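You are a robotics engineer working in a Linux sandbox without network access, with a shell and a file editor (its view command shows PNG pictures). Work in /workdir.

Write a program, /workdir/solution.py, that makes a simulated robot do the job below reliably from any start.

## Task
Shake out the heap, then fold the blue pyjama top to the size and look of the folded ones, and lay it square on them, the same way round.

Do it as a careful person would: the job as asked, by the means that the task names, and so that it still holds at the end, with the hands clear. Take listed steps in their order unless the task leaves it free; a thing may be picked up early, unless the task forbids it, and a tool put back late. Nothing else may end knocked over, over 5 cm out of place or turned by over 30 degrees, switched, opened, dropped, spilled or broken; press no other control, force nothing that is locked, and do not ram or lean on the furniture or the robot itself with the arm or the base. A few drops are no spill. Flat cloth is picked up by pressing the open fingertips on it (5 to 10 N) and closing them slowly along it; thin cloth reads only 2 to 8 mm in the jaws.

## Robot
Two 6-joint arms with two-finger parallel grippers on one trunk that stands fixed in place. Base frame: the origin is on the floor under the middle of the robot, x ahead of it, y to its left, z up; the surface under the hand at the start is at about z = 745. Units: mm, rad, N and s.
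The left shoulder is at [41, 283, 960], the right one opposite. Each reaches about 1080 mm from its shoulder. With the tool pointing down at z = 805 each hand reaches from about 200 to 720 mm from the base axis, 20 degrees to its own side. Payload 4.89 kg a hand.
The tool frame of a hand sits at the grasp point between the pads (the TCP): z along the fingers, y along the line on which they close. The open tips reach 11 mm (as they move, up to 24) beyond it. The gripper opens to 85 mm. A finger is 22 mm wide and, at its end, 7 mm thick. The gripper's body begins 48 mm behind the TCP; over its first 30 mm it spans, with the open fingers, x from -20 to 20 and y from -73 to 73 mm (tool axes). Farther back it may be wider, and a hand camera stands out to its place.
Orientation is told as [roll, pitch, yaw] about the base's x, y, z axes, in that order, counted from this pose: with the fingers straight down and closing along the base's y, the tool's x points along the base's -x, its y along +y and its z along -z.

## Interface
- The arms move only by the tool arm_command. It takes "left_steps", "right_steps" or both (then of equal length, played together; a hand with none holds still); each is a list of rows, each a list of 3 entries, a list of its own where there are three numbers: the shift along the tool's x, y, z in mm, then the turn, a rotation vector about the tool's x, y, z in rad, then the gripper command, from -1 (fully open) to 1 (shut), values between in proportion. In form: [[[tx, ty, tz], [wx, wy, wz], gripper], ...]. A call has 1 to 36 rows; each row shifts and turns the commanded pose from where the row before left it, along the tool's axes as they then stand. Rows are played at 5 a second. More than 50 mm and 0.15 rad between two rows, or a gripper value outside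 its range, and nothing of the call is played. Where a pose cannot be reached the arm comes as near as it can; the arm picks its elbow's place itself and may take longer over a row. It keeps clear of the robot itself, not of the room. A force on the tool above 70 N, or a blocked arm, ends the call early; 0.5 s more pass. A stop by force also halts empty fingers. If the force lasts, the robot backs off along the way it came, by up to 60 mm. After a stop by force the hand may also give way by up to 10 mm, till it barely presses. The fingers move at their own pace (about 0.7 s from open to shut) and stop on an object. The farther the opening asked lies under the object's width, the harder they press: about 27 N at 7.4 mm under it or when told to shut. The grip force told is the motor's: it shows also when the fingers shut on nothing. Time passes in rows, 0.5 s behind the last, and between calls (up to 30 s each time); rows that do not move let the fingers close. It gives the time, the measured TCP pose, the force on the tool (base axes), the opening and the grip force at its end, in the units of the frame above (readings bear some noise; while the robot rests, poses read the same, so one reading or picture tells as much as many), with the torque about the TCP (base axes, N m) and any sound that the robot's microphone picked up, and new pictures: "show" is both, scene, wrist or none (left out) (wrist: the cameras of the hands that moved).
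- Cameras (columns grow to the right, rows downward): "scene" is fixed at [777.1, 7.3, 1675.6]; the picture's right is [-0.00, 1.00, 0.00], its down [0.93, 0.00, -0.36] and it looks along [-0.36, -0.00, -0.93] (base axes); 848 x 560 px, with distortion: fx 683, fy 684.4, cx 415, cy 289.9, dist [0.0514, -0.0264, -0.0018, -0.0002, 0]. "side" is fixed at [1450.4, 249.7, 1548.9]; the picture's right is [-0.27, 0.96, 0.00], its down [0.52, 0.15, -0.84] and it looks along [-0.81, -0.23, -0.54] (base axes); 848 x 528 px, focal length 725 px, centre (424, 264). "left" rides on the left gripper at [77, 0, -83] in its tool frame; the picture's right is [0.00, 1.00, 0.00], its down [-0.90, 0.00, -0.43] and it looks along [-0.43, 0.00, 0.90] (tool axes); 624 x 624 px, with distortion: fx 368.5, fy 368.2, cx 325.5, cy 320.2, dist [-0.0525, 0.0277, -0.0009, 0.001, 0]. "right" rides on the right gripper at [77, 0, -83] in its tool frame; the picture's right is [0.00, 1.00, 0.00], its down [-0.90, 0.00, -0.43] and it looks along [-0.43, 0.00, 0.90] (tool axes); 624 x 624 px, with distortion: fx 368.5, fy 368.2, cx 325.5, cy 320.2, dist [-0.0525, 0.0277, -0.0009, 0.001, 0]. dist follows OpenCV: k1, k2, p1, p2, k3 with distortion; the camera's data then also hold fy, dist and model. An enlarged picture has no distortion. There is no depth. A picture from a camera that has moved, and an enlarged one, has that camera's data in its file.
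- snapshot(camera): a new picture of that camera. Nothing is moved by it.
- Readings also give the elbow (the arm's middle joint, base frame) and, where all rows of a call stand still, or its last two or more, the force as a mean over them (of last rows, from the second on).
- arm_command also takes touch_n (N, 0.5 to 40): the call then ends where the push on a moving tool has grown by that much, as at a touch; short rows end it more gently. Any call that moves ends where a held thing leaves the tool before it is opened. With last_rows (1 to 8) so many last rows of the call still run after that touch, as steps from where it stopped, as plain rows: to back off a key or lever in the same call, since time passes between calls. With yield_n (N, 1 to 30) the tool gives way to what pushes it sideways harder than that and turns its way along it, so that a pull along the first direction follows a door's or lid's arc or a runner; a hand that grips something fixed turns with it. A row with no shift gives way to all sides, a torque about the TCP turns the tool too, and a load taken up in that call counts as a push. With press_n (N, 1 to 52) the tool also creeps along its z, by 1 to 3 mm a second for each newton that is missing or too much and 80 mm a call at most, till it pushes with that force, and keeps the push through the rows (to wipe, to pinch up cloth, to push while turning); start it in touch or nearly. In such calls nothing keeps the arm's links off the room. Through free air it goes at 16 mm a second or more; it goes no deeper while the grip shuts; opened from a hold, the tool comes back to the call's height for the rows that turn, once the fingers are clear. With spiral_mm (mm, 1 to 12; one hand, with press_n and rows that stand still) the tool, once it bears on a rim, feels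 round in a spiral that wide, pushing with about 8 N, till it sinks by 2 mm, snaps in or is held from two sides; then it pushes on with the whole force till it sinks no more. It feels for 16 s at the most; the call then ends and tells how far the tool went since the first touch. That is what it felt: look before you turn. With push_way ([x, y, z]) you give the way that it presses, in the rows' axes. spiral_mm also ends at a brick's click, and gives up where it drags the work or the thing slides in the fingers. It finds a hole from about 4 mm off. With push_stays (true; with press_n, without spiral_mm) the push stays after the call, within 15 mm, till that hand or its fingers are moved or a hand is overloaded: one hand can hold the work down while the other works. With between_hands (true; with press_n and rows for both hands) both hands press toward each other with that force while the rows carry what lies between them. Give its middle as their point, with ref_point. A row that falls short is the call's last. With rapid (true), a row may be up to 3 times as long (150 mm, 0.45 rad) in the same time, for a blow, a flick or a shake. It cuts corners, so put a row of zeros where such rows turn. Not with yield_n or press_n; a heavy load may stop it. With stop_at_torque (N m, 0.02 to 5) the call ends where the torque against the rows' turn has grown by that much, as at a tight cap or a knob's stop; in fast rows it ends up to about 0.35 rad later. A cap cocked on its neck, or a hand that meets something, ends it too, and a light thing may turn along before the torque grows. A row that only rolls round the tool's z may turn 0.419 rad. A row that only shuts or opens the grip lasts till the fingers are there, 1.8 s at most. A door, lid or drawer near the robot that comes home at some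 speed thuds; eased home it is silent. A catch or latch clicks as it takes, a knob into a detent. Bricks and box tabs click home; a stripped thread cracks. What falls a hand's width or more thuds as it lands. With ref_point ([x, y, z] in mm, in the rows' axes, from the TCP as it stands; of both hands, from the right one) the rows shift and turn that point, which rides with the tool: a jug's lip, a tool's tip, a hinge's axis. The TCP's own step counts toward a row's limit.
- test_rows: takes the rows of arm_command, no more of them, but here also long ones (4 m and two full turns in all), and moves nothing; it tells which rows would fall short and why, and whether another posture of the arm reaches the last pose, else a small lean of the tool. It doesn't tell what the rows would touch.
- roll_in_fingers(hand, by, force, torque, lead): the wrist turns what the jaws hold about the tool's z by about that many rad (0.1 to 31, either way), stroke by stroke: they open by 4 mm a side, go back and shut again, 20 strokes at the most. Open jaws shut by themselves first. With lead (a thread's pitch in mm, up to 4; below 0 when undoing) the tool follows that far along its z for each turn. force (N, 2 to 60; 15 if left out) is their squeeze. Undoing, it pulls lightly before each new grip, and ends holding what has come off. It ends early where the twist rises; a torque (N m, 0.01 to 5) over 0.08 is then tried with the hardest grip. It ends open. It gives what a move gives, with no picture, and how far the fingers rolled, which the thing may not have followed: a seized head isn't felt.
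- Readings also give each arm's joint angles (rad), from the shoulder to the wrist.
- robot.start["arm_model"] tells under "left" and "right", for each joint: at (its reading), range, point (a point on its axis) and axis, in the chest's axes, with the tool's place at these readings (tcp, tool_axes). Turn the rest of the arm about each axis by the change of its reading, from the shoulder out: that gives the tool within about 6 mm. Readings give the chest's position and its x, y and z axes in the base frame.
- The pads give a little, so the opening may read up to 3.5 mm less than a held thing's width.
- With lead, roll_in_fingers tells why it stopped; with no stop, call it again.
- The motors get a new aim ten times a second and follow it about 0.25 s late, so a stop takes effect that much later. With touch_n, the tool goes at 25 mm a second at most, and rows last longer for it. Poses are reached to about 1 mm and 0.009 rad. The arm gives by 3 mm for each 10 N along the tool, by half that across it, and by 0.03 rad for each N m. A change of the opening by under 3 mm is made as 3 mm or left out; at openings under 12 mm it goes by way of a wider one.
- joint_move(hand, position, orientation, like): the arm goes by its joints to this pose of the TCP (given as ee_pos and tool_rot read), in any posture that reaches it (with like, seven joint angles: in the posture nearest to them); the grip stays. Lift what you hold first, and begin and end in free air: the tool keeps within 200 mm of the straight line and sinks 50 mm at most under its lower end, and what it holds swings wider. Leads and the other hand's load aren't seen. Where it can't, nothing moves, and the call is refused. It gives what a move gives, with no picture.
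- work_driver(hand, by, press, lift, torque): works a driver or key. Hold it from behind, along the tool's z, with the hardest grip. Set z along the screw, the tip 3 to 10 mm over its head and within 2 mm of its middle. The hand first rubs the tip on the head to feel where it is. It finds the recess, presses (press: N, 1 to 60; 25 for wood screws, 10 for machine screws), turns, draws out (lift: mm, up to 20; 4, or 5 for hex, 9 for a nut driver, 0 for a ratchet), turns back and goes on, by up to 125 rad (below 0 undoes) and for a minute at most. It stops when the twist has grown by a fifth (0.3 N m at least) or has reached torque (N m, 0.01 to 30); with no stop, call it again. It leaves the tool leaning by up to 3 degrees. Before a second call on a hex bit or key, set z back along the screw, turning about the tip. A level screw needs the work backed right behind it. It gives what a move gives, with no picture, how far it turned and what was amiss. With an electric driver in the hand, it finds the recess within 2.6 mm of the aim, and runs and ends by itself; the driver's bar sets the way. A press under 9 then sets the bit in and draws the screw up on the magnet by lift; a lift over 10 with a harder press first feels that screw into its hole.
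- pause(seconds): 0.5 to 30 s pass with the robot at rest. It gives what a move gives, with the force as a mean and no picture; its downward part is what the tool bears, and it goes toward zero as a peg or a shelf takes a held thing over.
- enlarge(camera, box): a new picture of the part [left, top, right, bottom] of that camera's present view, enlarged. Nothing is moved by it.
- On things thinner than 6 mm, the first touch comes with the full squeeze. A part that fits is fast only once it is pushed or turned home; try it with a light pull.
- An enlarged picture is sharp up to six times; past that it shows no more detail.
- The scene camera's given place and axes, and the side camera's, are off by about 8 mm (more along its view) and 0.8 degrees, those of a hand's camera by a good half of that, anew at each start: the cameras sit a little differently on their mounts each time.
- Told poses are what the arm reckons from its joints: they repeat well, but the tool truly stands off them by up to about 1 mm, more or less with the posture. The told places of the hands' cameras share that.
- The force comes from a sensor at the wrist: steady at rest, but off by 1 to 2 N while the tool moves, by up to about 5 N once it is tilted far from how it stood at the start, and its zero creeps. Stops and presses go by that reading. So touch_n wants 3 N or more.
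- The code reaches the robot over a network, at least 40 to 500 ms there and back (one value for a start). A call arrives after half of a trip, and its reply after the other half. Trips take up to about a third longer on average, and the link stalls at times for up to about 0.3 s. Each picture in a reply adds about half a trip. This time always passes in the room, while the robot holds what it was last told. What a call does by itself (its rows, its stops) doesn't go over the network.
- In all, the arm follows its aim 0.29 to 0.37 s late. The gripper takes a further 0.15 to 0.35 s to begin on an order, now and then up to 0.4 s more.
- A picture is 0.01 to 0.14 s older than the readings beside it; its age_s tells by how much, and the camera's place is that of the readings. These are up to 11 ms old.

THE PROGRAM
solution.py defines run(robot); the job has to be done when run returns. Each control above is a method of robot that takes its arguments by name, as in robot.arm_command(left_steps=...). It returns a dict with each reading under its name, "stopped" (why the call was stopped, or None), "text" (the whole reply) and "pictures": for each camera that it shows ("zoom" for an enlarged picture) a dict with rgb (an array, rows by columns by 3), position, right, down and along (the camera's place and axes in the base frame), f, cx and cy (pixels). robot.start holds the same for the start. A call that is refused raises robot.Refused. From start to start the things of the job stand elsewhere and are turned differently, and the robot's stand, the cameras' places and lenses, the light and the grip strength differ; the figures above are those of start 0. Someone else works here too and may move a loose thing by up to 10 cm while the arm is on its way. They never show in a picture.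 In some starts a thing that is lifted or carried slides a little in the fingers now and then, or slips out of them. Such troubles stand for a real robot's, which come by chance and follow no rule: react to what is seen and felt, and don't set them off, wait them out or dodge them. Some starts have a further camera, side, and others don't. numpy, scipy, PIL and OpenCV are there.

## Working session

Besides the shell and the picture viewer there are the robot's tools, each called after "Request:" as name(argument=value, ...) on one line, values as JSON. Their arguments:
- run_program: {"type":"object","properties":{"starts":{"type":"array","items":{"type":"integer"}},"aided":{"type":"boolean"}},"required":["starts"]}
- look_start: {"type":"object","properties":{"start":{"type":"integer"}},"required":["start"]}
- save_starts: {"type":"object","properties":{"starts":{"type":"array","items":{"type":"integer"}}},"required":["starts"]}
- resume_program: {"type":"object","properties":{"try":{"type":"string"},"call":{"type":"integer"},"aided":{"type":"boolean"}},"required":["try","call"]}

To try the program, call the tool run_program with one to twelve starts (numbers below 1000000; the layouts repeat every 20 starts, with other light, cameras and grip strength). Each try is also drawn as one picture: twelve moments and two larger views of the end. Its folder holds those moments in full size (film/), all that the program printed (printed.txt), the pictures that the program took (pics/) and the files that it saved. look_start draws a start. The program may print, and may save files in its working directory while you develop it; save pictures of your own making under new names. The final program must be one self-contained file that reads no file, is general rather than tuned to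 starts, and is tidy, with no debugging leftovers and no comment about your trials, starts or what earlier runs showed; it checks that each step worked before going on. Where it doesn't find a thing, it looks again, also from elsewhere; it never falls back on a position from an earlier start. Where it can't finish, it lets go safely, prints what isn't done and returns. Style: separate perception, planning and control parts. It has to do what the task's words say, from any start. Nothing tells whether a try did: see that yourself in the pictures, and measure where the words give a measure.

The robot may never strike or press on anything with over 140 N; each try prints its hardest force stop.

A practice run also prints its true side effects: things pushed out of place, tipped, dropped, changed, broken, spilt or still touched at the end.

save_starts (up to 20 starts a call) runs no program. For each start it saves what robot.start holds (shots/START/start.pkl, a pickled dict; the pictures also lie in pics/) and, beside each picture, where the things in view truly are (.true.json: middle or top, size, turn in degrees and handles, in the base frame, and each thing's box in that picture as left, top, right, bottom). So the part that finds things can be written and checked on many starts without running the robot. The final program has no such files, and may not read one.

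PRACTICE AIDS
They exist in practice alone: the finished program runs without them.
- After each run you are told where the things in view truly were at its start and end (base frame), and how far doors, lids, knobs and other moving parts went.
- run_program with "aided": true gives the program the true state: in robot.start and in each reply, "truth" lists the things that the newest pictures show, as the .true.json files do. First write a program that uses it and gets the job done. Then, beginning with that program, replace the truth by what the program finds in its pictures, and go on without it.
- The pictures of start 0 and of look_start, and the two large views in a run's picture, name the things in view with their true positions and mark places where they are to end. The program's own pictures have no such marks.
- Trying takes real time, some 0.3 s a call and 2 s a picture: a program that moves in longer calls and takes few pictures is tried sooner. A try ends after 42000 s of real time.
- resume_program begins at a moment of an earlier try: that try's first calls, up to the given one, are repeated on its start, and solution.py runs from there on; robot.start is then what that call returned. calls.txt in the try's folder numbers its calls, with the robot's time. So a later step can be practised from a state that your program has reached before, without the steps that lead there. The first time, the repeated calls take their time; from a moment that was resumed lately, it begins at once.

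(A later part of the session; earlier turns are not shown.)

```bash
cd /workdir; cat src/22_find.py src/24_garment.py
```

```text
# ---------------------------------------------------------------------------
# Perception: the table, the pile and what else lies there
# ---------------------------------------------------------------------------

ROOM_CENTRE, ROOM_RADIUS = np.array([720.0, 0.0]), 700.0
MOON_AREA = 1000.0          # the least that the printed moon covers


def room_view(picture, z):
    return TopView(picture, ROOM_CENTRE, ROOM_RADIUS, z, 2.5)


def best_run(values):
    """The slice with the greatest sum."""
    sums = np.r_[0, np.cumsum(values)]
    stop = int(np.argmax(sums - np.minimum.accumulate(sums)))
    return slice(int(np.argmin(sums[:stop + 1])), stop)


def best_rectangle(view, votes, centre, axes, radius, step):
    """The rectangle near the centre that takes in the greatest sum of votes, or None."""
    offsets = np.arange(-radius, radius + 1, step)
    best = 0, None
    for axis in axes:
        grid = Frame(centre, axis).point(offsets[:, None], offsets)
        turned = view.sample(votes, grid)
        rows = columns = slice(int(0.4 * len(offsets)), int(0.6 * len(offsets)))
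        for _ in range(3):
            rows = best_run(turned[:, columns].sum(1))
            columns = best_run(turned[rows].sum(0))
        if turned[rows, columns].sum() > best[0]:
            size = step * len(offsets[rows]), step * len(offsets[columns])
            best = turned[rows, columns].sum(), Box(grid[rows, columns].mean((0, 1)), axis, *size)
    return best[1]


def table_top(view):
    """The smooth, pale surface that the cloth lies on."""
    shade = np.log(np.asarray(view.picture["rgb"], np.float32) + 8)
    slope = view.redraw(np.maximum(np.hypot(*np.gradient(blur(shade, 1.2), axis=(0, 1))).max(-1),
                                   3.5 * np.hypot(*np.gradient(blur(shade[..., 0] - shade[..., 2], 2.0)))))
    cloth = view.cloth()
    around = grown(cloth, 60 / view.step) & ~grown(cloth, 25 / view.step) & view.seen
    reference = around if around.any() else view.seen
    brightness = view.shade - np.median(view.shade[reference])
    plain = (slope < 0.028) & view.seen & ((np.abs(view.tint) < 0.035) & (brightness > -0.7) | (brightness > -0.1))
    parts = pieces(opened(plain, 8 / view.step), 4000 / view.step ** 2)
    top = grown(cloth, 15 / view.step)
    for part in [part for part in parts if (part & around).sum() > 0.12 * around.sum()] or parts[:1]:
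        top |= grown(part, 5 / view.step)
    return top


def find_table(pictures):
    views = [room_view(picture, TABLE_Z) for picture in pictures]
    votes = sum(np.where(table_top(view), 1.0, -1.0) * view.seen for view in views)
    return best_rectangle(views[0], np.clip(votes, -1, 1) - 0.02, ROOM_CENTRE, np.arange(0, 90, 1.5), 800, 6.0)


def print_marks(view, mask):
    """The middles and areas of the marks printed on a piece of cloth, the largest first."""
    marks = pieces(opened(mask & view.light, 1 / view.step), 25 / view.step ** 2)
    return [(view.middle(mark), view.area(mark)) for mark in marks]


def print_axis(marks):
    """From the collar downward, as the moon and its stars tell; None if they don't show."""
    if not marks or marks[0][1] < MOON_AREA:
        return None
    stars = [(point, area) for point, area in marks[1:] if length(point - marks[0][0]) < 110]
    if len(stars) < 2:
        return None
    points, areas = map(np.array, zip(*stars))
    return float(azimuth(np.average(points, 0, areas) - marks[0][0])) - 90


def sight_moons(pictures, z):
    """Where whole moons show on blue cloth, the largest first."""
    views = [room_view(picture, z) for picture in pictures]
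    moons = []
    for point, area in sorted((mark for view in views for mark in print_marks(view, view.cloth())), key=lambda m: -m[1]):
        if area > MOON_AREA and all(length(point - moon) > 60 for moon in moons):
            moons.append(point)
    return moons


def triangulate_moon(views, place, z):
    """The moon near a place, and how far each hand's camera sits off its told place; None if they can't be told.

    Each view is a pair of pictures, the left hand's and the right hand's, and one has to be turned against the others.
    """
    rows, values = [0.1 * np.eye(7)[3:]], [np.zeros(4)]
    for pictures in views:
        for own, picture in zip(np.eye(2), pictures):
            view = TopView(picture, place, 150, z)
            marks = print_marks(view, view.cloth())
            if not marks or marks[0][1] < MOON_AREA:
                return None
            ray = at_height(marks[0][0], z) - picture["position"]
            across = np.eye(3) - np.outer(ray, ray) / (ray @ ray)
            rows.append(across @ np.c_[np.eye(3), -np.kron(own, np.c_[picture["right"], picture["down"]])])
            values.append(across @ picture["position"])
    solution, misfit = np.linalg.lstsq(np.concatenate(rows), np.concatenate(values), rcond=None)[:2]
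    return (solution[:3], solution[3:].reshape(2, 2)) if misfit[0] < 60 else None


def common_mask(views, masks, landmarks):
    """What all masks share once they are shifted so that they agree about a landmark."""
    return np.all([view.sample(mask, view.grid + landmark - np.mean(landmarks, axis=0)) > 0.5
                   for view, mask, landmark in zip(views, masks, landmarks)], axis=0)


def out_to_edges(box, view, mask):
    """The box, with each side moved out to where the mask reaches beyond it."""
    reaches = []
    for turn, depth, breadth in ((0, box.length, box.width), (90, box.width, box.length)) * 2:
        side = Frame(box.origin, box.axis + turn + 180 * (len(reaches) // 2))
        steps = depth / 2 + np.arange(-12.0, 30.0)
        inside = view.sample(mask, side.point(steps[:, None], np.linspace(-0.45, 0.45, 41) * breadth)) > 0.5
        ends = steps[inside.argmin(0)][~inside.all(0)]
        reaches.append(np.percentile(ends, 90) if len(ends) else depth / 2)
    far, left, near, right = reaches
    return Box(box.point((far - near) / 2, (left - right) / 2), wrap(box.axis), far + near, left + right)


def measure_pile(pictures, centre, top):
    """The pile near the centre, and the share of its rim that is clear of other cloth; None if it doesn't show."""
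    views = [TopView(picture, centre, 260, top) for picture in pictures]
    masks = [view.cloth() for view in views]
    marks = [print_marks(view, mask) for view, mask in zip(views, masks)]
    axes = [axis for axis in map(print_axis, marks) if axis is not None]
    moons = [one[0][0] for one in marks if one]
    if not axes or len(moons) < 2 or length(moons[0] - moons[1]) > 35:
        return None
    mask = common_mask(views, masks, moons)
    core = best_rectangle(views[0], np.where(mask, 1.0, -2.0), moons[0], axes[0] + np.arange(-14, 14.1, 0.5), 190, 1.5)
    if core is None or not 130 < core.width < core.length < 290:
        return None
    pile = replace(out_to_edges(core, views[0], mask), top=top)
    clear = ~mask & views[0].seen & views[1].seen
    return pile, float(clear[np.abs(pile.distance(views[0].grid) - 14) < 3].mean())


def sight_garment(pictures, table, pile):
    """The points of the largest piece of loose cloth on the table, and whether all of it shows; or None."""
    views = [room_view(picture, CLOTH_Z + 10) for picture in pictures]
    loose = np.any([view.cloth() & ~view.hidden_by(pile, 12) for view in views], axis=0)
    parts = [part for part in pieces(opened(loose, 2), 600) if table.distance(views[0].middle(part)) < 60]
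    if not parts:
        return None
    unseen = ~np.all([view.seen for view in views], axis=0)
    return views[0].grid[parts[0]], not (grown(parts[0], 2) & unseen).any()


def box_round(picture, points):
    """A square part of a picture that shows all of the points."""
    columns, rows, _ = project(picture, points)
    low, high = np.array([columns.min(), rows.min()]), np.array([columns.max(), rows.max()])
    size = np.array(picture["rgb"].shape[1::-1])
    half = int(min((high - low).max() / 2 + 16, size.min() / 2))
    middle = np.clip((low + high) / 2, half, size - half).astype(int)
    return np.r_[middle - half, middle + half].tolist()


# ---------------------------------------------------------------------------
# Perception: the garment
# ---------------------------------------------------------------------------

# The top as it lies flat, front up: down from the collar's points, and across toward the wearer's left.
FLAT_AREA = 152000.0
TOP_EDGE = np.array([(13, 0), (12, 25), (7, 40), (1, 49), (10, 58), (17, 75), (29, 100), (44, 130)], float)
ARMHOLE = np.array([(52, 128), (62, 124), (72, 122), (82, 120), (92, 119), (102, 119), (112, 121)], float)
NECKLINE = np.array([(62 - across ** 2 / 80, across) for across in range(-30, 31, 5)])
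PRINT = np.array([(135, -23.5), (134, 23), (105, 43), (167, 43)])      # the moon and its three stars
SHOULDER_SPAN, SHOULDER_EDGE = 230.0, 36.5
BODY_WIDTH, SLEEVE_SPAN = 308.0, 450.0
CONTOUR_STEP = 2.0


def mean_frame(frames):
    return Frame(np.mean([frame.origin for frame in frames], axis=0),
                 float(azimuth(sum(heading(frame.axis) for frame in frames))))


@dataclass
class Corner:
    """A part of the outline that sticks out."""
    index: int
    point: np.ndarray           # well inside its tip
    outward: float
    sharpness: float
    stitched: float             # the length of stitched edge beside it


@dataclass
class Shoulders:
    frame: Frame                # its origin lies midway between the two shoulders' edges
    face_up: bool
    misfit: float

    def belong_to(self, print_frame):
        along, across = print_frame.local(self.frame.origin)
        return abs(along - SHOULDER_EDGE) < 45 and abs(across) < 35 and abs(wrap(self.frame.axis - print_frame.axis)) < 15

    def facing(self, bar):
        """+1 if a bar from the right hand to the left one points to the wearer's left, else -1."""
        return 1 if (abs(wrap(bar - self.frame.axis - 90)) < 90) == self.face_up else -1


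@dataclass
class Front:
    frame: Frame                # at the collar, as the print gives it
    outline: np.ndarray
    neckline: float             # how plainly it shows
    wrinkles: float             # how uneven the shade on the chest is


def contour_of(view, mask):
    """Evenly spaced points round a mask, anticlockwise."""
    contours = cv2.findContours(mask.astype(np.uint8), cv2.RETR_EXTERNAL, cv2.CHAIN_APPROX_NONE)[0]
    points = view.corner + view.step * max(contours, key=len)[:, 0, ::-1]
    if cv2.contourArea(points.astype(np.float32), oriented=True) < 0:
        points = points[::-1]
    points = ndimage.gaussian_filter1d(points, 1.5, axis=0, mode="wrap")
    run = np.r_[0, np.cumsum(length(np.diff(points, axis=0)))]
    return np.stack([np.interp(np.arange(0, run[-1], CONTOUR_STEP), run, values) for values in points.T], -1)


def stitched_edge(views, contour):
    """Where a line of stitches runs a finger's width inside the outline, as at a hem or a cuff."""
    normals = heading(azimuth(ndimage.gaussian_filter1d(contour, 6, axis=0, order=1, mode="wrap")) + 90)[:, None]
    points = contour[:, None] + np.arange(10.0, 20.0)[:, None] * normals
    strength = np.max([view.line_strength(points, normals) for view in views], axis=0)
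    return ndimage.uniform_filter1d(strength, 13, axis=0, mode="wrap").max(1) > 0.6


def find_corners(view, mask, contour, stitched, radius=44.0):
    cells = view.grid[::3, ::3][mask[::3, ::3]]
    fill = cv2.filter2D(mask.astype(np.float32), -1, disc(radius) / disc(radius).sum(), borderType=cv2.BORDER_CONSTANT)
    fill = view.sample(fill, contour)
    corners = []
    for index in np.flatnonzero((fill == ndimage.minimum_filter1d(fill, 35, mode="wrap")) & (fill < 0.43)):
        tip = contour[index]
        near = cells[length(cells - tip) < 1.6 * radius]
        outward = azimuth(tip - near.mean(0))
        cap = near[((near - tip) @ heading(outward) > -30) & (length(near - tip) < radius)]
        beside = CONTOUR_STEP * stitched.take(index + np.arange(-20, 21), mode="wrap").sum()
        corners.append(Corner(int(index), cap.mean(0), float(outward), 0.5 - float(fill[index]), float(beside)))
    return corners


def find_print(view, mask):
    """The frame at the collar that the moon and stars give, or None if they don't lie smooth and whole."""
    marks = print_marks(view, mask)
    axis = print_axis(marks)
    if axis is None:
        return None
    points = np.array([point for point, _ in marks])
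    frame = Frame(points[0] - Frame(np.zeros(2), axis).point(*PRINT[0]), axis)
    gaps = length(frame.point(*PRINT.T)[:, None] - points)
    shown = gaps.min(1) < 16
    if shown.sum() < 3:
        return None
    seen, drawn = (p[:, 0] + 1j * p[:, 1] for p in (points[gaps.argmin(1)[shown]], PRINT[shown]))
    turn = np.angle(((seen - seen.mean()) * (drawn - drawn.mean()).conj()).sum())
    origin = seen.mean() - drawn.mean() * np.exp(1j * turn)
    return Frame(np.array([origin.real, origin.imag]), float(np.degrees(turn)))


def neckline_strength(view, frame):
    """From 0 to 1: how plainly the seam round the front of the collar shows where the frame has it."""
    shifts = np.array(list(product(np.arange(-10.0, 11.0), np.arange(-8.0, 9.0, 2))))[:, None]
    normals = heading(frame.axis + np.degrees(np.arctan(NECKLINE[:, 1] / 40)))
    return float(view.line_strength(frame.point(*np.moveaxis(NECKLINE + shifts, -1, 0)), normals).mean(1).max())


def wrinkle_depth(view, frame):
    """The relative ups and downs of the light on the blue of the chest, over a few millimetres."""
    plain = ~grown(~view.blue, 6)
    fine, coarse = (blur(view.shade * plain, sigma) / np.maximum(blur(plain, sigma), 1e-3) for sigma in (1.5, 5.0))
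    chest = frame.point(np.arange(88.0, 181.0, 2)[:, None], np.arange(-74.0, 75.0, 2))
    weights = (view.sample(plain, chest) > 0.9) + 1e-6
    return float(np.sqrt(np.average(view.sample(fine - coarse, chest) ** 2, weights=weights)))


def shoulder_lines(contour):
    """Stretches of the outline that have the shape of two shoulders and a collar: (misfit, frame)."""
    ahead = contour[(np.arange(len(contour))[:, None] + np.arange(170)) % len(contour)]
    far = length(ahead - contour[:, None]) >= SHOULDER_SPAN
    found = []
    for stretch, end in zip(ahead[::2], far.argmax(1)[::2]):
        if end:
            frame = Frame((stretch[0] + stretch[end]) / 2, float(azimuth(stretch[end] - stretch[0])) + 90)
            along, across = frame.local(stretch[:end]).T
            drawn = np.interp(np.abs(across), *TOP_EDGE.T[::-1]) - SHOULDER_EDGE
            found.append((float(np.sqrt(np.mean((along - drawn) ** 2))), frame))
    return sorted((pair for pair in found if pair[0] < 9), key=lambda pair: pair[0])


def find_shoulders(view, mask):
    """The shoulders, if they lie flat with the collar between them and an armhole seam on each side."""
    shifts = np.arange(-14.0, 15.0)[:, None]
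    best = None
    for misfit, frame in shoulder_lines(contour_of(view, mask))[:40]:
        sideways, downward = heading(frame.axis + 90), heading(frame.axis)
        seams = [view.line_strength(frame.point(ARMHOLE[:, 0] - SHOULDER_EDGE, side * (ARMHOLE[:, 1] + shifts)), sideways)
                 for side in (1, -1)]
        seams = [ndimage.maximum_filter1d(seam, 5, axis=0).mean(1).max() for seam in seams]
        collar = view.line_strength(frame.point(np.arange(20.0, 42.0)[:, None] - SHOULDER_EDGE, np.arange(-24, 25, 6.0)), downward)
        collar = ndimage.maximum_filter1d(collar, 5, axis=0).mean(1).max()
        chest = view.sample(mask, frame.point(np.arange(20, 141, 20.0)[:, None], np.arange(-110, 111, 20.0))).mean()
        misfit += 5 * (2 - sum(seams)) + 4 * (1 - collar) + 40 * (1 - chest)
        if misfit < 9.0 and min(seams) > 0.4 and (best is None or misfit < best[0]):
            best = misfit, frame
    if best is None:
        return None
    misfit, frame = best
    chest = frame.point(np.arange(50, 161, 2.0)[:, None], np.arange(-70, 51, 2.0))
    return Shoulders(frame, view.sample(mask & view.light, chest).mean() > 0.04, misfit)


class Garment:
    """The top as both hand cameras see it at a height; a pile beside it is left out."""

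    def __init__(self, pictures, centre, z, pile=None):
        self.views = [TopView(picture, centre, 340, z) for picture in pictures]
        self.unknown = [~view.seen | (pile is not None and view.hidden_by(pile, 12)) for view in self.views]
        self.masks = [(pieces(opened(view.cloth() & ~unknown, 3), 1) or [np.zeros_like(unknown)])[0]
                      for view, unknown in zip(self.views, self.unknown)]
        either = self.masks[0] | self.masks[1]
        parts = pieces(either & (self.masks[0] | self.unknown[0]) & (self.masks[1] | self.unknown[1]), 2500)
        if not parts:
            raise Setback("the top isn't where it was expected")
        self.mask = parts[0]
        view = self.views[0]
        self.centre, self.openness = view.middle(self.mask), view.area(self.mask) / FLAT_AREA
        self.contour = contour_of(view, self.mask)
        self.stitched = stitched_edge(self.views, self.contour)
        self.corners = find_corners(view, self.mask, self.contour, self.stitched)

    def shoulders(self):
        found = [find_shoulders(view, mask) for view, mask in zip(self.views, self.masks) if mask.any()]
        found = [one for one in found if one and (self.front is None or one.belong_to(self.front.frame))]
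        found.sort(key=lambda one: one.misfit)
        if not found:
            return None
        agreeing = [one.frame for one in found if length(one.frame.origin - found[0].frame.origin) < 25]
        return replace(found[0], frame=mean_frame(agreeing))

    @cached_property
    def front(self):
        """The front, if the print on it shows."""
        frames = list(map(find_print, self.views, self.masks))
        shown = [seen for seen in zip(self.views, self.masks, frames) if seen[2]]
        if not shown:
            return None
        views, masks, frames = zip(*shown)
        mask = common_mask(views, masks, [frame.point(*PRINT[0]) for frame in frames])
        return Front(mean_frame(frames), contour_of(views[0], mask), max(map(neckline_strength, views, frames)),
                     np.mean(list(map(wrinkle_depth, views, frames))))

    def edge_between(self, first, second):
        """Of the shorter way round between two corners: how straight it is, and its stitched length."""
        count = len(self.contour)
        start, steps = min(((a.index, (b.index - a.index) % count) for a, b in ((first, second), (second, first))),
                           key=lambda way: way[1])
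        stretch = (start + np.arange(steps + 1)) % count
        chord = length(self.contour[first.index] - self.contour[second.index])
        return chord / (CONTOUR_STEP * steps), CONTOUR_STEP * self.stitched[stretch].sum()


@dataclass
class HalfFold:
    """The top lying front up with its bottom folded under: how far down a frame its edges lie."""
    frame: Frame
    collar: float
    hem: float
    fold: float
    slope: float = 0.0

    def fold_at(self, across):
        return self.fold + self.slope * across


def measure_half_fold(garment, pinched_in_front):
    front = garment.front
    if front is None or front.neckline < 0.48:
        raise Setback("the front doesn't lie smooth on top after the first fold")
    along, across = front.frame.local(front.outline).T
    edge = (np.abs(across) < 105) & (along > PRINT[0, 0] + 15)
    if edge.sum() < 50:
        raise Setback("the fold doesn't show")
    slope, fold = np.polyfit(across[edge], along[edge], 1)
    # The side that was pinched is drawn toward the shoulders, and a bent collar straightens when the top is lifted.
    lowest_collar, front_length = (0.0, 384.0) if pinched_in_front else (-13.0, 400.0)
    top = HalfFold(front.frame, min(along[np.abs(across) < 65].min(), lowest_collar), 2 * fold - front_length, fold, slope)
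    if abs(slope) > 0.12 or np.abs(along - top.fold_at(across))[edge].max() > 12:
        raise Setback("the fold isn't straight")
    low = across[along > fold - 45]
    if min(low.max(), -low.min()) < BODY_WIDTH / 2 - 35:
        raise Setback("the top is gathered at the fold")
    if top.collar < -38 or along.min() < top.collar - 10:
        raise Setback("cloth sticks out above the collar")
    return top
```

```bash
cd /workdir; cat src/30_motion.py
```

```text
# ---------------------------------------------------------------------------
# Planning: arm motions
# ---------------------------------------------------------------------------

ARM_BASE = {"left": np.array([60.0, 420.0, 960.0]), "right": np.array([60.0, -420.0, 960.0])}
UPPER_ARM, FOREARM, WRIST_OFFSET, WRIST_LINK, TOOL_LENGTH = 425.0, 392.0, 134.0, 100.0, 242.0
FINGERS_DOWN = np.diag([-1.0, 1.0, -1.0])
TIP = 22.0                  # from the TCP to where the fingertips hold cloth
ROW_SHIFT, ROW_TURN = 48.0, 0.145
LINK_RADII = np.array([50.0, 55.0, 38.0, 40.0, 40.0, 42.0, 22.0, 32.0, 16.0])
ARM_GAP = 25.0              # kept between the two arms
LEANS = np.array([(x, y) for x in range(-72, 73, 6) for y in range(-72, 73, 6)
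                  if np.hypot(x, y) <= 72], float)


@dataclass
class Aim:
    """Where a hand's fingertips are to be; the tool may lean as the reach needs it."""
    point: np.ndarray
    yaw: float
    lean: np.ndarray = field(default_factory=lambda: np.zeros(2))   # where the tips point, by how much
    level_tips: bool = False                                        # lean only about the closing line
    rigid: bool = False                                             # lean exactly as given


def tool_rotation(yaw, lean):
    lean = np.radians(np.asarray(lean, float))
    tilt = np.stack([lean[..., 1], -lean[..., 0], np.zeros(lean.shape[:-1])], -1)
    upright = Rotation.from_euler("z", yaw, degrees=True).as_matrix() @ FINGERS_DOWN
    return Rotation.from_rotvec(tilt).as_matrix() @ upright


def aim_of(tcp, rotation):
    """The aim that gives this tool pose."""
    z = rotation[:, 2]
    lean = z[:2] / max(length(z[:2]), 1e-9) * np.degrees(np.arccos(np.clip(-z[2], -1, 1)))
    spin = tool_rotation(0.0, lean).T @ rotation
    return Aim(tcp + TIP * z, -float(azimuth(spin[:, 0])), lean, rigid=True)


def pose_of(aim):
    rotation = tool_rotation(aim.yaw, aim.lean)
    return aim.point - TIP * rotation[:, 2], rotation


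class Posture:
    """The links of one arm as capsules, for any number of tool poses."""

    def __init__(self, hand, tcp, rotation):
        x, y, z = (rotation[..., i] for i in range(3))
        base, wrist = ARM_BASE[hand], tcp - TOOL_LENGTH * z
        spread = np.maximum(length((wrist - base)[..., :2]), WRIST_OFFSET + 1)
        swing = azimuth(wrist - base) + SIDE[hand] * np.degrees(np.arcsin(WRIST_OFFSET / spread))
        out, inward = at_height(heading(swing), 0.0), at_height(heading(swing - 90 * SIDE[hand]), 0.0)
        link = SIDE[hand] * np.cross(inward, z)
        link /= length(link)[..., None]
        knuckle = wrist - WRIST_LINK * link
        ahead, above = ((knuckle - base) * out).sum(-1), knuckle[..., 2] - base[2]
        self.stretch = np.hypot(ahead, above)
        cosine = (UPPER_ARM ** 2 + self.stretch ** 2 - FOREARM ** 2) / (2 * UPPER_ARM * self.stretch)
        rise = (np.arctan2(above, ahead) + np.arccos(np.clip(cosine, -1, 1)))[..., None]
        elbow = base + UPPER_ARM * (np.cos(rise) * out + np.sin(rise) * UP)
        self.roll = np.degrees(np.arctan2((np.cross(link, -x) * z).sum(-1), (link * -x).sum(-1)))
        self.ahead = ahead
        camera = tcp + 85 * x - 100 * z
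        links = [(base + 138 * inward, elbow + 138 * inward), (elbow + 27 * inward, elbow + 147 * inward),
                 (elbow + 7 * inward, knuckle - 127 * inward), (knuckle - 147 * inward, knuckle - 7 * inward),
                 (knuckle - 10 * link, knuckle + 110 * link), (wrist - 20 * z, wrist + 140 * z),
                 (tcp - 72 * z - 45 * y, tcp - 72 * z + 45 * y), (camera, camera - z),
                 (tcp - 50 * z, tcp + 8 * z)]
        self.starts = np.stack([a for a, _ in links], -2)
        self.ends = np.stack([b for _, b in links], -2)

    def workable(self, pile, slack=0.0):
        """Within the joints' range, and clear of the table and the pile."""
        points = np.concatenate([self.starts[..., 2:-1, :], self.ends[..., 2:-1, :]], -2)
        radii = np.tile(LINK_RADII[2:-1], 2)
        ground = TABLE_Z if pile is None else np.where(pile.distance(points) < radii, pile.top, TABLE_Z)
        clear = (points[..., 2] - radii - ground).min(-1) > 12 - slack
        return (clear & (self.stretch < 803 + slack) & (self.ahead > 140 - slack)
                & (np.abs(self.roll) < 163 + slack))


def arm_gap(left, right, left_index=Ellipsis, right_index=Ellipsis):
    """The least distance between the links of the two arms."""
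    p, q = left.starts[left_index][..., :, None, :], right.starts[right_index][..., None, :, :]
    u, v = left.ends[left_index][..., :, None, :] - p, right.ends[right_index][..., None, :, :] - q
    w = p - q
    uu, vv, uv, uw, vw = ((a * b).sum(-1) for a, b in ((u, u), (v, v), (u, v), (u, w), (v, w)))
    s = np.clip((uv * vw - vv * uw) / np.maximum(uu * vv - uv ** 2, 1e-6), 0, 1)
    t = np.clip((uv * s + vw) / vv, 0, 1)
    s = np.clip((uv * t - uw) / uu, 0, 1)
    gaps = length(w + s[..., None] * u - t[..., None] * v) - LINK_RADII[:, None] - LINK_RADII
    return gaps.min((-1, -2))


def choose_leans(aims, before, pile):
    """Fix both tools' leans: as near as can be to those wished for and those before."""
    options = {}
    for hand, aim in aims.items():
        if aim.rigid:
            leans = aim.lean[None]
        elif aim.level_tips:
            leans = np.arange(-40, 41, 4.0)[:, None] * heading(aim.yaw)
        else:
            leans = aim.lean + LEANS
            leans = leans[length(leans) <= 75]
        rotation = tool_rotation(aim.yaw, leans)
        posture = Posture(hand, aim.point - TIP * rotation[..., 2], rotation)
        cost = length(leans - aim.lean) ** 2
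        if before is not None:
            cost = cost + 0.25 * length(leans - before[hand].lean) ** 2
        usable = np.flatnonzero(posture.workable(pile) | aim.rigid)
        if not len(usable):
            return None
        options[hand] = leans, posture, cost, usable[np.argsort(cost[usable])]
    (_, left, left_cost, lefts), (_, right, right_cost, rights) = options["left"], options["right"]
    i, j = lefts[0], rights[0]
    if arm_gap(left, right, i, j) < ARM_GAP + 12 and len(lefts) * len(rights) > 1:
        few = [index[:120:max(1, min(len(index), 120) // 24)] for index in (lefts, rights)]
        i, j = (grid.ravel() for grid in np.meshgrid(*few))
        clear = arm_gap(left, right, i, j) >= ARM_GAP + 12
        if not clear.any():
            return None
        best = np.argmin(np.where(clear, left_cost[i] + right_cost[j], np.inf))
        i, j = i[best], j[best]
    return {hand: replace(aims[hand], lean=options[hand][0][k], rigid=True) for hand, k in zip(HANDS, (i, j))}


def blend(first, second, share):
    return {hand: Aim(first[hand].point + share * (second[hand].point - first[hand].point),
                      first[hand].yaw + share * (second[hand].yaw - first[hand].yaw),
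                      first[hand].lean + share * (second[hand].lean - first[hand].lean)) for hand in HANDS}


def connect(first, second, pile, depth=3):
    """The stations that lead from one pair of fixed aims to the next without a clash."""
    stations = [blend(first, second, share) for share in np.linspace(0, 1, 9)[1:-1]]
    postures = {hand: Posture(hand, *map(np.array, zip(*(pose_of(s[hand]) for s in stations)))) for hand in HANDS}
    moving = [hand for hand in HANDS if first[hand] is not second[hand]]
    if any(np.abs(np.diff(postures[hand].roll)).max() > 180 for hand in moving):
        return None
    if (all(postures[hand].workable(pile, slack=9).all() for hand in moving)
            and arm_gap(*postures.values()).min() >= ARM_GAP):
        return [second]
    if depth == 0:
        return None
    halfway = blend(first, second, 0.5)
    middle = choose_leans({hand: halfway[hand] if hand in moving else first[hand] for hand in HANDS}, None, pile)
    if middle is None:
        return None
    middle.update({hand: first[hand] for hand in HANDS if hand not in moving})
    head = connect(first, middle, pile, depth - 1)
    tail = head and connect(middle, second, pile, depth - 1)
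    return tail and head + tail


def plan_route(start, waypoints, pile):
    """Stations from the start through the waypoints, or None. A hand without an aim stays."""
    route = [start]
    for waypoint in waypoints:
        here = route[-1]
        there = choose_leans({**here, **waypoint}, here, pile)
        if there is None:
            return None
        for hand in HANDS:
            if hand in waypoint:
                roll = [Posture(hand, *pose_of(aim[hand])).roll for aim in (here, there)]
                turn = roll[0] - roll[1]
                there[hand].yaw = here[hand].yaw + turn + wrap(there[hand].yaw - here[hand].yaw - turn)
            else:
                there[hand] = here[hand]
        leg = connect(here, there, pile)
        if leg is None:
            return None
        route += leg
    return route


def sample_route(route, shift=ROW_SHIFT):
    """Tool poses along the route, one pair for each row."""
    fine = [route[0]] + [blend(a, b, share) for a, b in zip(route, route[1:]) for share in np.linspace(0, 1, 7)[1:]]
    effort = np.zeros(len(fine) - 1)
    for hand in HANDS:
        tcp, rotation = map(np.array, zip(*(pose_of(station[hand]) for station in fine)))
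        turn = Rotation.from_matrix(rotation[:-1].transpose(0, 2, 1) @ rotation[1:]).magnitude()
        effort = np.maximum.reduce([effort, length(np.diff(tcp, axis=0)) / shift, turn / (ROW_TURN * shift / ROW_SHIFT)])
    effort = np.r_[0, np.cumsum(effort + 1e-6)]
    poses = []
    for index in np.interp(np.linspace(0, effort[-1], int(effort[-1]) + 2)[1:], effort, np.arange(len(fine))):
        whole = min(int(index), len(fine) - 2)
        poses.append({hand: pose_of(aim) for hand, aim in blend(fine[whole], fine[whole + 1], index - whole).items()})
    return poses
```

```bash
cd /workdir; cat src/40_plan.py
```

```text
# ---------------------------------------------------------------------------
# Planning: how to take the garment
# ---------------------------------------------------------------------------

HOVER_Z = TABLE_Z + 60
PILE_GAP = 38.0             # kept between the pile and the middle of a pinch
PARKED = {hand: Aim(np.array([520.0, SIDE[hand] * 380.0, TABLE_Z + 400]), 0.0) for hand in HANDS}
CAMERA_MOUNT = np.array([77.0, 0.0, -83.0])


@dataclass
class Grasp:
    """A place to pinch, the best line to close along and how far that line may be turned."""
    point: np.ndarray
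    closing: float
    play: float = 0.0
    height: float = TABLE_Z + 5


@dataclass
class Hold:
    """Cloth held by one hand, or by both as if at the ends of a bar."""
    centre: np.ndarray
    bar: float                  # azimuth from the right hand to the left one
    span: float
    yaws: dict                  # of the holding hands' tools, counted from the bar

    @classmethod
    def of(cls, aims, hands=HANDS):
        points = np.array([aims[hand].point[:2] for hand in HANDS if hand in hands])
        across = points[0] - points[-1]
        bar = 90 + wrap(float(azimuth(across)) - 90) if len(points) == 2 else 90.0
        neutral = {hand: neutral_yaw(hand, aims[hand].point) for hand in hands}
        yaws = {hand: neutral[hand] + wrap(aims[hand].yaw - neutral[hand]) - bar for hand in hands}
        return cls(points.mean(0), bar, float(length(across)), yaws)

    def at(self, centre, z, bar=None, lean=(0.0, 0.0)):
        bar = self.bar if bar is None else bar
        aims = {}
        for hand, yaw in self.yaws.items():
            point = at_height(centre + SIDE[hand] * self.span / 2 * heading(bar), z)
            neutral = neutral_yaw(hand, point)
            aims[hand] = Aim(point, np.clip(bar + yaw, neutral - 148, neutral + 148), np.array(lean, float))
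        return aims


def bar_of(grasps):
    """The azimuth from the right hand's grasp to the left hand's."""
    return 90 + wrap(azimuth(grasps["left"].point - grasps["right"].point) - 90) if len(grasps) == 2 else 90.0


def neutral_yaw(hand, point):
    """The tool's yaw at a place when the last joint is in the middle of its range."""
    offset = point[:2] - ARM_BASE[hand][:2]
    return float(azimuth(offset) + SIDE[hand] * np.degrees(np.arcsin(WRIST_OFFSET / max(length(offset), 200))))


def pinch_strain(hand, xy, closing):
    """How far a pinch lies beyond what the hand does with ease."""
    offset = xy - ARM_BASE[hand][:2]
    strain = np.maximum(length(offset) - 880, 0) / (0.3 + np.sin(np.radians(azimuth(offset) - closing)) ** 2)
    return strain + (strain / 10) ** 2


def approach(grasps, yaws):
    """Waypoints that bring open fingertips above the cloth, and then down to it."""
    return [{hand: Aim(at_height(grasp.point, max(grasp.height + rise, floor)), yaws[hand], level_tips=rise < 100)
             for hand, grasp in grasps.items()} for rise, floor in ((100, TABLE_Z + 140), (30, HOVER_Z), (5, TABLE_Z))]


def grasp_yaws(grasps, turn, pile):
    """Ways to set the tools for these grasps that leave room for a turn afterwards, the easiest first."""
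    choices = []
    for hand, grasp in grasps.items():
        found = []
        for offset in np.arange(-(grasp.play // 15), grasp.play // 15 + 1) * 15.0:
            for yaw in grasp.closing + offset + np.array([-90.0, 90.0]):
                leans = np.arange(-40, 41, 4.0)[:, None] * heading(yaw)
                rotation = tool_rotation(yaw, leans)
                posture = Posture(hand, at_height(grasp.point, grasp.height + 5) - TIP * rotation[..., 2], rotation)
                cost = length(leans) + 0.06 * np.abs(posture.roll) + np.maximum(np.abs(posture.roll - turn) - 135, 0)
                cost = np.where(posture.workable(pile), cost, np.inf).min()
                if len(grasps) == 2:
                    across = grasps[OTHER[hand]].point - grasp.point
                    camera_inside = max(0.0, -np.cos(np.radians(yaw - azimuth(across))))
                    cost += np.clip(260 - length(across), 0, 140) / 8 * camera_inside
                if np.isfinite(cost):
                    found.append((cost + 18 * (offset / max(grasp.play, 15)) ** 2, yaw))
        choices.append(sorted(found)[:6])
    ranked = sorted(product(*choices), key=lambda choice: sum(cost for cost, _ in choice))
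    return [{hand: yaw for hand, (_, yaw) in zip(grasps, choice)} for choice in ranked]


def clear_of(pile, grasps):
    return all(pile.distance(grasp.point) > PILE_GAP for grasp in grasps.values())


def corner_grasps(garment, shoulders, pile, shunned):
    """Grasps that open the garment further, the most promising first: (grasps, whether they take the hem).

    Shunned is a list of places, each with the price of taking hold there.
    If the shoulders show, corners that are level with each other are preferred.
    """
    def worth(hand, corner):
        price = sum(price for place, price in shunned if length(place - corner.point) < 60)
        strain = min(pinch_strain(hand, corner.point, corner.outward + turn) for turn in (-45, 0, 45))
        return 300 * corner.sharpness + 0.3 * min(corner.stitched, 30) - price - 0.4 * strain

    options = []
    for left, right in permutations(garment.corners, 2):
        span, bar = length(left.point - right.point), azimuth(left.point - right.point)
        askew = abs(wrap(bar - 90))
        if span > 110 and askew < 105:
            straightness, stitched = garment.edge_between(left, right)
            stitched = min(stitched, span)
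            long_enough = np.clip(max(span - 190, stitched - 120) / 50, 0, 1)
            straight = np.clip((straightness - 0.82) / 0.1, 0, 1) * long_enough
            level = shoulders is not None and span > 200 and abs(wrap(bar - shoulders.frame.axis - 90, 180)) < 25
            score = (0.5 * min(span, 330) + straight * (30 + 0.6 * stitched) + 90 * level - 0.8 * max(askew - 55, 0)
                     + worth("left", left) + worth("right", right))
            options.append((score, {"left": left, "right": right}, straight > 0.5 and stitched > max(0.5 * span, 130)))
    options += [(worth(hand, corner) - 60, {hand: corner}, False) for hand in HANDS for corner in garment.corners]
    ranked = [({hand: Grasp(corner.point, corner.outward, 45) for hand, corner in corners.items()}, hem)
              for _, corners, hem in sorted(options, key=lambda option: -option[0])]
    ranked += [({hand: Grasp(garment.centre, 0.0, 90)}, False) for hand in HANDS]
    return [(grasps, hem) for grasps, hem in ranked if clear_of(pile, grasps)]


def shoulder_grasps(frame, along, across, height=TABLE_Z + 5):
    """Grasps on both sides of the collar, each for the hand that it suits, the better way round first."""
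    flank = 1 if heading(frame.axis + 90)[1] > 0 else -1
    ways = (flank, -flank) if abs(heading(frame.axis + 90)[1]) < 0.3 else (flank,)
    return [{hand: Grasp(frame.point(along, way * SIDE[hand] * across), frame.axis - 15 * way * SIDE[hand], 30, height)
             for hand in HANDS} for way in ways]


def viewpoints(target, radius, pile, least_slant=0, turns=(0,)):
    """Aims from which both hand cameras take in a circle on the table, the steepest view first."""
    distance = np.clip(radius / np.tan(np.radians(21)), 470, 700)
    for turn, slant in product(turns, np.radians(np.arange(least_slant, 45, 5))):
        aims = {}
        for hand in HANDS:
            camera = np.array([target[0] - distance * np.sin(slant), 0.7 * target[1] + SIDE[hand] * 125,
                               TABLE_Z + distance * np.cos(slant)])
            sight, yaw = at_height(target, TABLE_Z) - camera, SIDE[hand] * turn
            lean = heading(azimuth(sight)) * np.degrees(np.arctan2(length(sight[:2]), -sight[2])) - 7.3 * heading(yaw)
            aims[hand] = Aim(camera + tool_rotation(yaw, lean) @ (TIP * UP - CAMERA_MOUNT), yaw, lean, rigid=True)
        if all(Posture(hand, *pose_of(aim)).workable(pile) for hand, aim in aims.items()):
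            yield [aims]


# ---------------------------------------------------------------------------
# Planning: how to lay the garment
# ---------------------------------------------------------------------------

SHOULDER_PINCH = (4.0, 115.0)               # in the shoulders' frame; close to the edge, so that the collar can't flop over
HEM_DROP, SHOULDER_DROP = 385.0, 364.0      # how far the top hangs below hands that hold it there
ABOVE_SHOULDERS = 44.0      # what the collar adds to the length of cloth that is held by the shoulders
FOLD_LOSS = 15.0            # cloth taken up by the rounding of a fold
FOLD_CREEP = 6.0            # how far a fold that hangs free works its way outward
CARRY_REACH = 1045.0
# Back over a fold: how far ahead of its end and how high, as shares of the top layer's length, and the tools' lean.
BOTTOM_RETURN = ((0.68, 0.82, 0), (0.34, 0.55, 0), (0.10, 0.40, 0), (0.0, 0.28, 0), (0.0, 0.11, 0))
# The side is first laid well beyond its fold, so that the thick lower end lies flat before it is doubled.
SIDE_RETURN = ((1.38, 0.91, 0), (1.56, 0.65, 0), (1.29, 0.94, 0),
               (0.67, 0.72, 10), (0.32, 0.37, 30), (0.085, 0.17, 40), (0.0, 0.125, 40))


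def placements(bars):
    """A grid of places before the robot, each with every one of the bar directions."""
    x, y, bar = (grid.ravel() for grid in np.meshgrid(np.arange(520, 1061, 20.0), np.arange(-420, 421, 20.0), bars))
    return np.stack([x, y], -1), bar


def crowding(origin, way, outline, table, pile):
    """How far an outline, set at each origin and turned to its way, runs into the pile or off the table."""
    points = origin[:, None] + outline[:, :1] * heading(way)[:, None] + outline[:, 1:] * heading(way + 90)[:, None]
    return np.maximum(30 - pile.distance(points).min(1), 0) + np.maximum(15 + table.distance(points).max(1), 0)


def best_places(cost, origin, way, outline, table, pile, count=24):
    """Indices of cheap places that differ from each other, with a price on crowding the pile or the table's edge."""
    ranking = np.flatnonzero(np.isfinite(cost))
    for part in (outline[::11], outline):
        total = cost[ranking] + 6 * crowding(origin[ranking], way[ranking], part, table, pile)
        ranking = ranking[np.argsort(total)[:1500]]
    chosen = []
    for i in ranking:
        if len(chosen) < count and all(way[i] != way[j] or length(origin[i] - origin[j]) > 55 for j in chosen):
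            chosen.append(i)
    return chosen


def rectangle(near, far, width):
    along, across = np.linspace(near, far, 9), np.linspace(-width / 2, width / 2, 13)
    return np.array([(a, b) for a in along for b in across[[0, -1]]] + [(a, b) for a in along[[0, -1]] for b in across])


def free_travel(hold, origin, bar, way):
    """How far the bar can go from the origin along the way before a hand runs out of reach."""
    travel = np.inf
    for hand in hold.yaws:
        offset = origin + SIDE[hand] * hold.span / 2 * heading(bar) - ARM_BASE[hand][:2]
        ahead = (offset * heading(way)).sum(-1)
        spare = np.sqrt(np.maximum(ahead ** 2 + CARRY_REACH ** 2 - length(offset) ** 2, 0)) - ahead
        travel = np.minimum(travel, np.where(length(offset - 50 * heading(way)) < CARRY_REACH, spare, -1000))
    return travel


def hanging_place(table, pile):
    """A free place above the table that both hands reach with ease."""
    origin, way = placements([0.0])
    return origin[np.argmin(length(origin - [800, 0]) + 3 * crowding(origin, way, rectangle(-90, 90, 240), table, pile))]


def lifting_path(hold, place, rise):
    return [hold.at(hold.centre + 0.2 * (place - hold.centre), TABLE_Z + 130),
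            hold.at(place, TABLE_Z + rise, np.clip(hold.bar, 50, 130))]


def spreading_paths(hold, drop, low_span, table, pile):
    """Paths that lay hanging cloth out so that its low end can be pinched next, the best first."""
    origin, bar = placements(np.arange(25, 156, 10.0))
    origin, bar, way = np.tile(origin, (2, 1)), np.tile(bar, 2), np.r_[bar - 90, bar + 90]
    travel = np.minimum(free_travel(hold, origin, bar, way), drop)
    cost = 1.5 * (drop - travel) + 0.15 * np.abs(bar - hold.bar) + 2.0 * np.maximum(np.abs(bar - 90) - 55, 0)
    for hand in HANDS:
        cost += pinch_strain(hand, origin + 45 * heading(way) + SIDE[hand] * low_span / 2 * heading(bar), way)
    cost[travel < 0.6 * drop] = np.inf
    outline = np.r_[rectangle(0, 70, low_span + 50), rectangle(70, 170, SLEEVE_SPAN - 40),
                    rectangle(170, drop, max(hold.span + 30, BODY_WIDTH))]
    for i in best_places(cost, origin, way, outline, table, pile):
        profile = [(-60, drop + 30), (15, drop - 30), (travel[i], max(drop - travel[i], 26)), (travel[i], 24)]
        yield [hold.at(origin[i] + ahead * heading(way[i]), TABLE_Z + rise, bar[i]) for ahead, rise in profile]


def doubling_path(hold, end, bar, surface, drop, top_length, way_back):
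    """Lay hanging cloth down along the end frame's axis, then bring the hands back over it to that frame."""
    landing = 2 * top_length - drop + FOLD_LOSS
    profile = [(landing - 25, drop + 25, 0), (landing + 35, drop - 15, 0),
               (top_length + 15, drop - top_length + landing + 10, 0)]
    profile += [(ahead * top_length, rise * top_length, lean) for ahead, rise, lean in way_back]
    return [hold.at(end.point(ahead, 0.0), surface + rise, bar, lean * heading(end.axis)) for ahead, rise, lean in profile]


def brushing_path(aims, way):
    """A level sweep of the fingertips from where they are, and then up."""
    return [{hand: Aim(aim.point + at_height(ahead * heading(way), rise), aim.yaw) for hand, aim in aims.items()}
            for ahead, rise in ((5, -2), (52, -2), (58, 25), (50, 90))]


def pile_flank(pile):
    """The side of the garment, +1 for the wearer's left, by which it is carried to the pile."""
    return 1 if heading(pile.axis)[1] > 0 else -1


def bottom_fold_places(facing, folded_length, table, pile):
    """Where to lay the top front up with its bottom folded under, the best place first.

    Facing is +1 if the left hand has the wearer's left shoulder, and -1 if it has the other.
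    Each frame's origin lies midway between the hands as they let go.
    """
    top_length, flank = folded_length - ABOVE_SHOULDERS, pile_flank(pile)
    hold = Hold(np.zeros(2), 90.0, SHOULDER_SPAN, dict.fromkeys(HANDS))
    origin, slant = placements(np.arange(20, 66, 5.0))
    way = flank * (90 - facing * (90 - slant))
    bar = way + 90 * facing
    cost = 0.8 * np.abs(slant - 45) + 5 * np.maximum(top_length + 15 - free_travel(hold, origin, bar, way), 0)
    for hand in HANDS:
        along = top_length - 20 if SIDE[hand] == flank else 40
        cost += pinch_strain(hand, origin + along * heading(way) + flank * 90 * heading(way + 90), way + 90)
        cost += 0.1 * pinch_strain(hand, origin + SIDE[hand] * hold.span / 2 * heading(bar), way)
    outline = np.r_[rectangle(-ABOVE_SHOULDERS, top_length, BODY_WIDTH), rectangle(0, 150, SLEEVE_SPAN - 40)]
    hem = 2 * top_length - SHOULDER_DROP + FOLD_LOSS
    for i in best_places(cost, origin, way, outline, table, pile):
        yield HalfFold(Frame(origin[i], way[i]), -ABOVE_SHOULDERS, hem, top_length)


def bottom_fold_path(hold, top, facing, lifting_place):
    """Lift the top by its shoulders and let it double itself onto the table."""
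    hold = replace(hold, span=hold.span + 3)
    bar = 90 + wrap(top.frame.axis + 90 * facing - 90)
    return (lifting_path(hold, lifting_place, SHOULDER_DROP + 40)
            + doubling_path(hold, top.frame, bar, TABLE_Z, SHOULDER_DROP, top.fold, BOTTOM_RETURN))


def side_grasps(top, half_width, pile):
    """Pairs of pinches through all layers, on the line that is to become one side of the folded top, the best first."""
    flank = pile_flank(pile)
    far = top.fold_at(flank * half_width) - 30
    for near in np.clip(top.hem + 30, top.collar + 76, far - 110) - np.array([0.0, 12.0, 24.0]):
        grasps = {hand: Grasp(top.frame.point(far if SIDE[hand] == flank else near, flank * half_width),
                              top.frame.axis + 90, height=TABLE_Z + 12) for hand in HANDS}
        if clear_of(pile, grasps):
            yield grasps


def stacking_path(hold, top, half_width, pile):
    """Lift a half folded top by its side and let it double itself onto the pile."""
    hold, flank = replace(hold, span=hold.span + 2), pile_flank(pile)
    along = top.frame.local(hold.centre)[0] - (top.collar + top.fold) / 2 - FOLD_CREEP
    end = Frame(pile.point(along, flank * (half_width - 8)), pile.axis - 90 * flank)
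    bar = pile.axis + 90 - 90 * flank
    path = doubling_path(hold, end, bar, pile.top + 6, BODY_WIDTH / 2 + half_width - 14, 2 * half_width - 4, SIDE_RETURN)
    lifted = hold.centre - flank * 50 * heading(top.frame.axis + 90)
    before = Hold.of(path[0]).centre - 70 * heading(end.axis)
    return [hold.at(lifted, TABLE_Z + 130), hold.at(lifted, pile.top + 335), hold.at(before, pile.top + 335, bar)] + path


def patting_path(hand, pile):
    """Down onto the corner of the top on the pile where its two folds cross, and up again."""
    spot = pile.point(pile.length / 2 - 22, -pile_flank(pile) * (pile.width / 2 - 40))
    neutral = neutral_yaw(hand, spot)
    yaw = neutral + wrap(pile.axis - neutral, 180)
    return [{hand: Aim(at_height(spot, pile.top + rise), yaw, level_tips=True)} for rise in (110, 65, 10, 100)]
```

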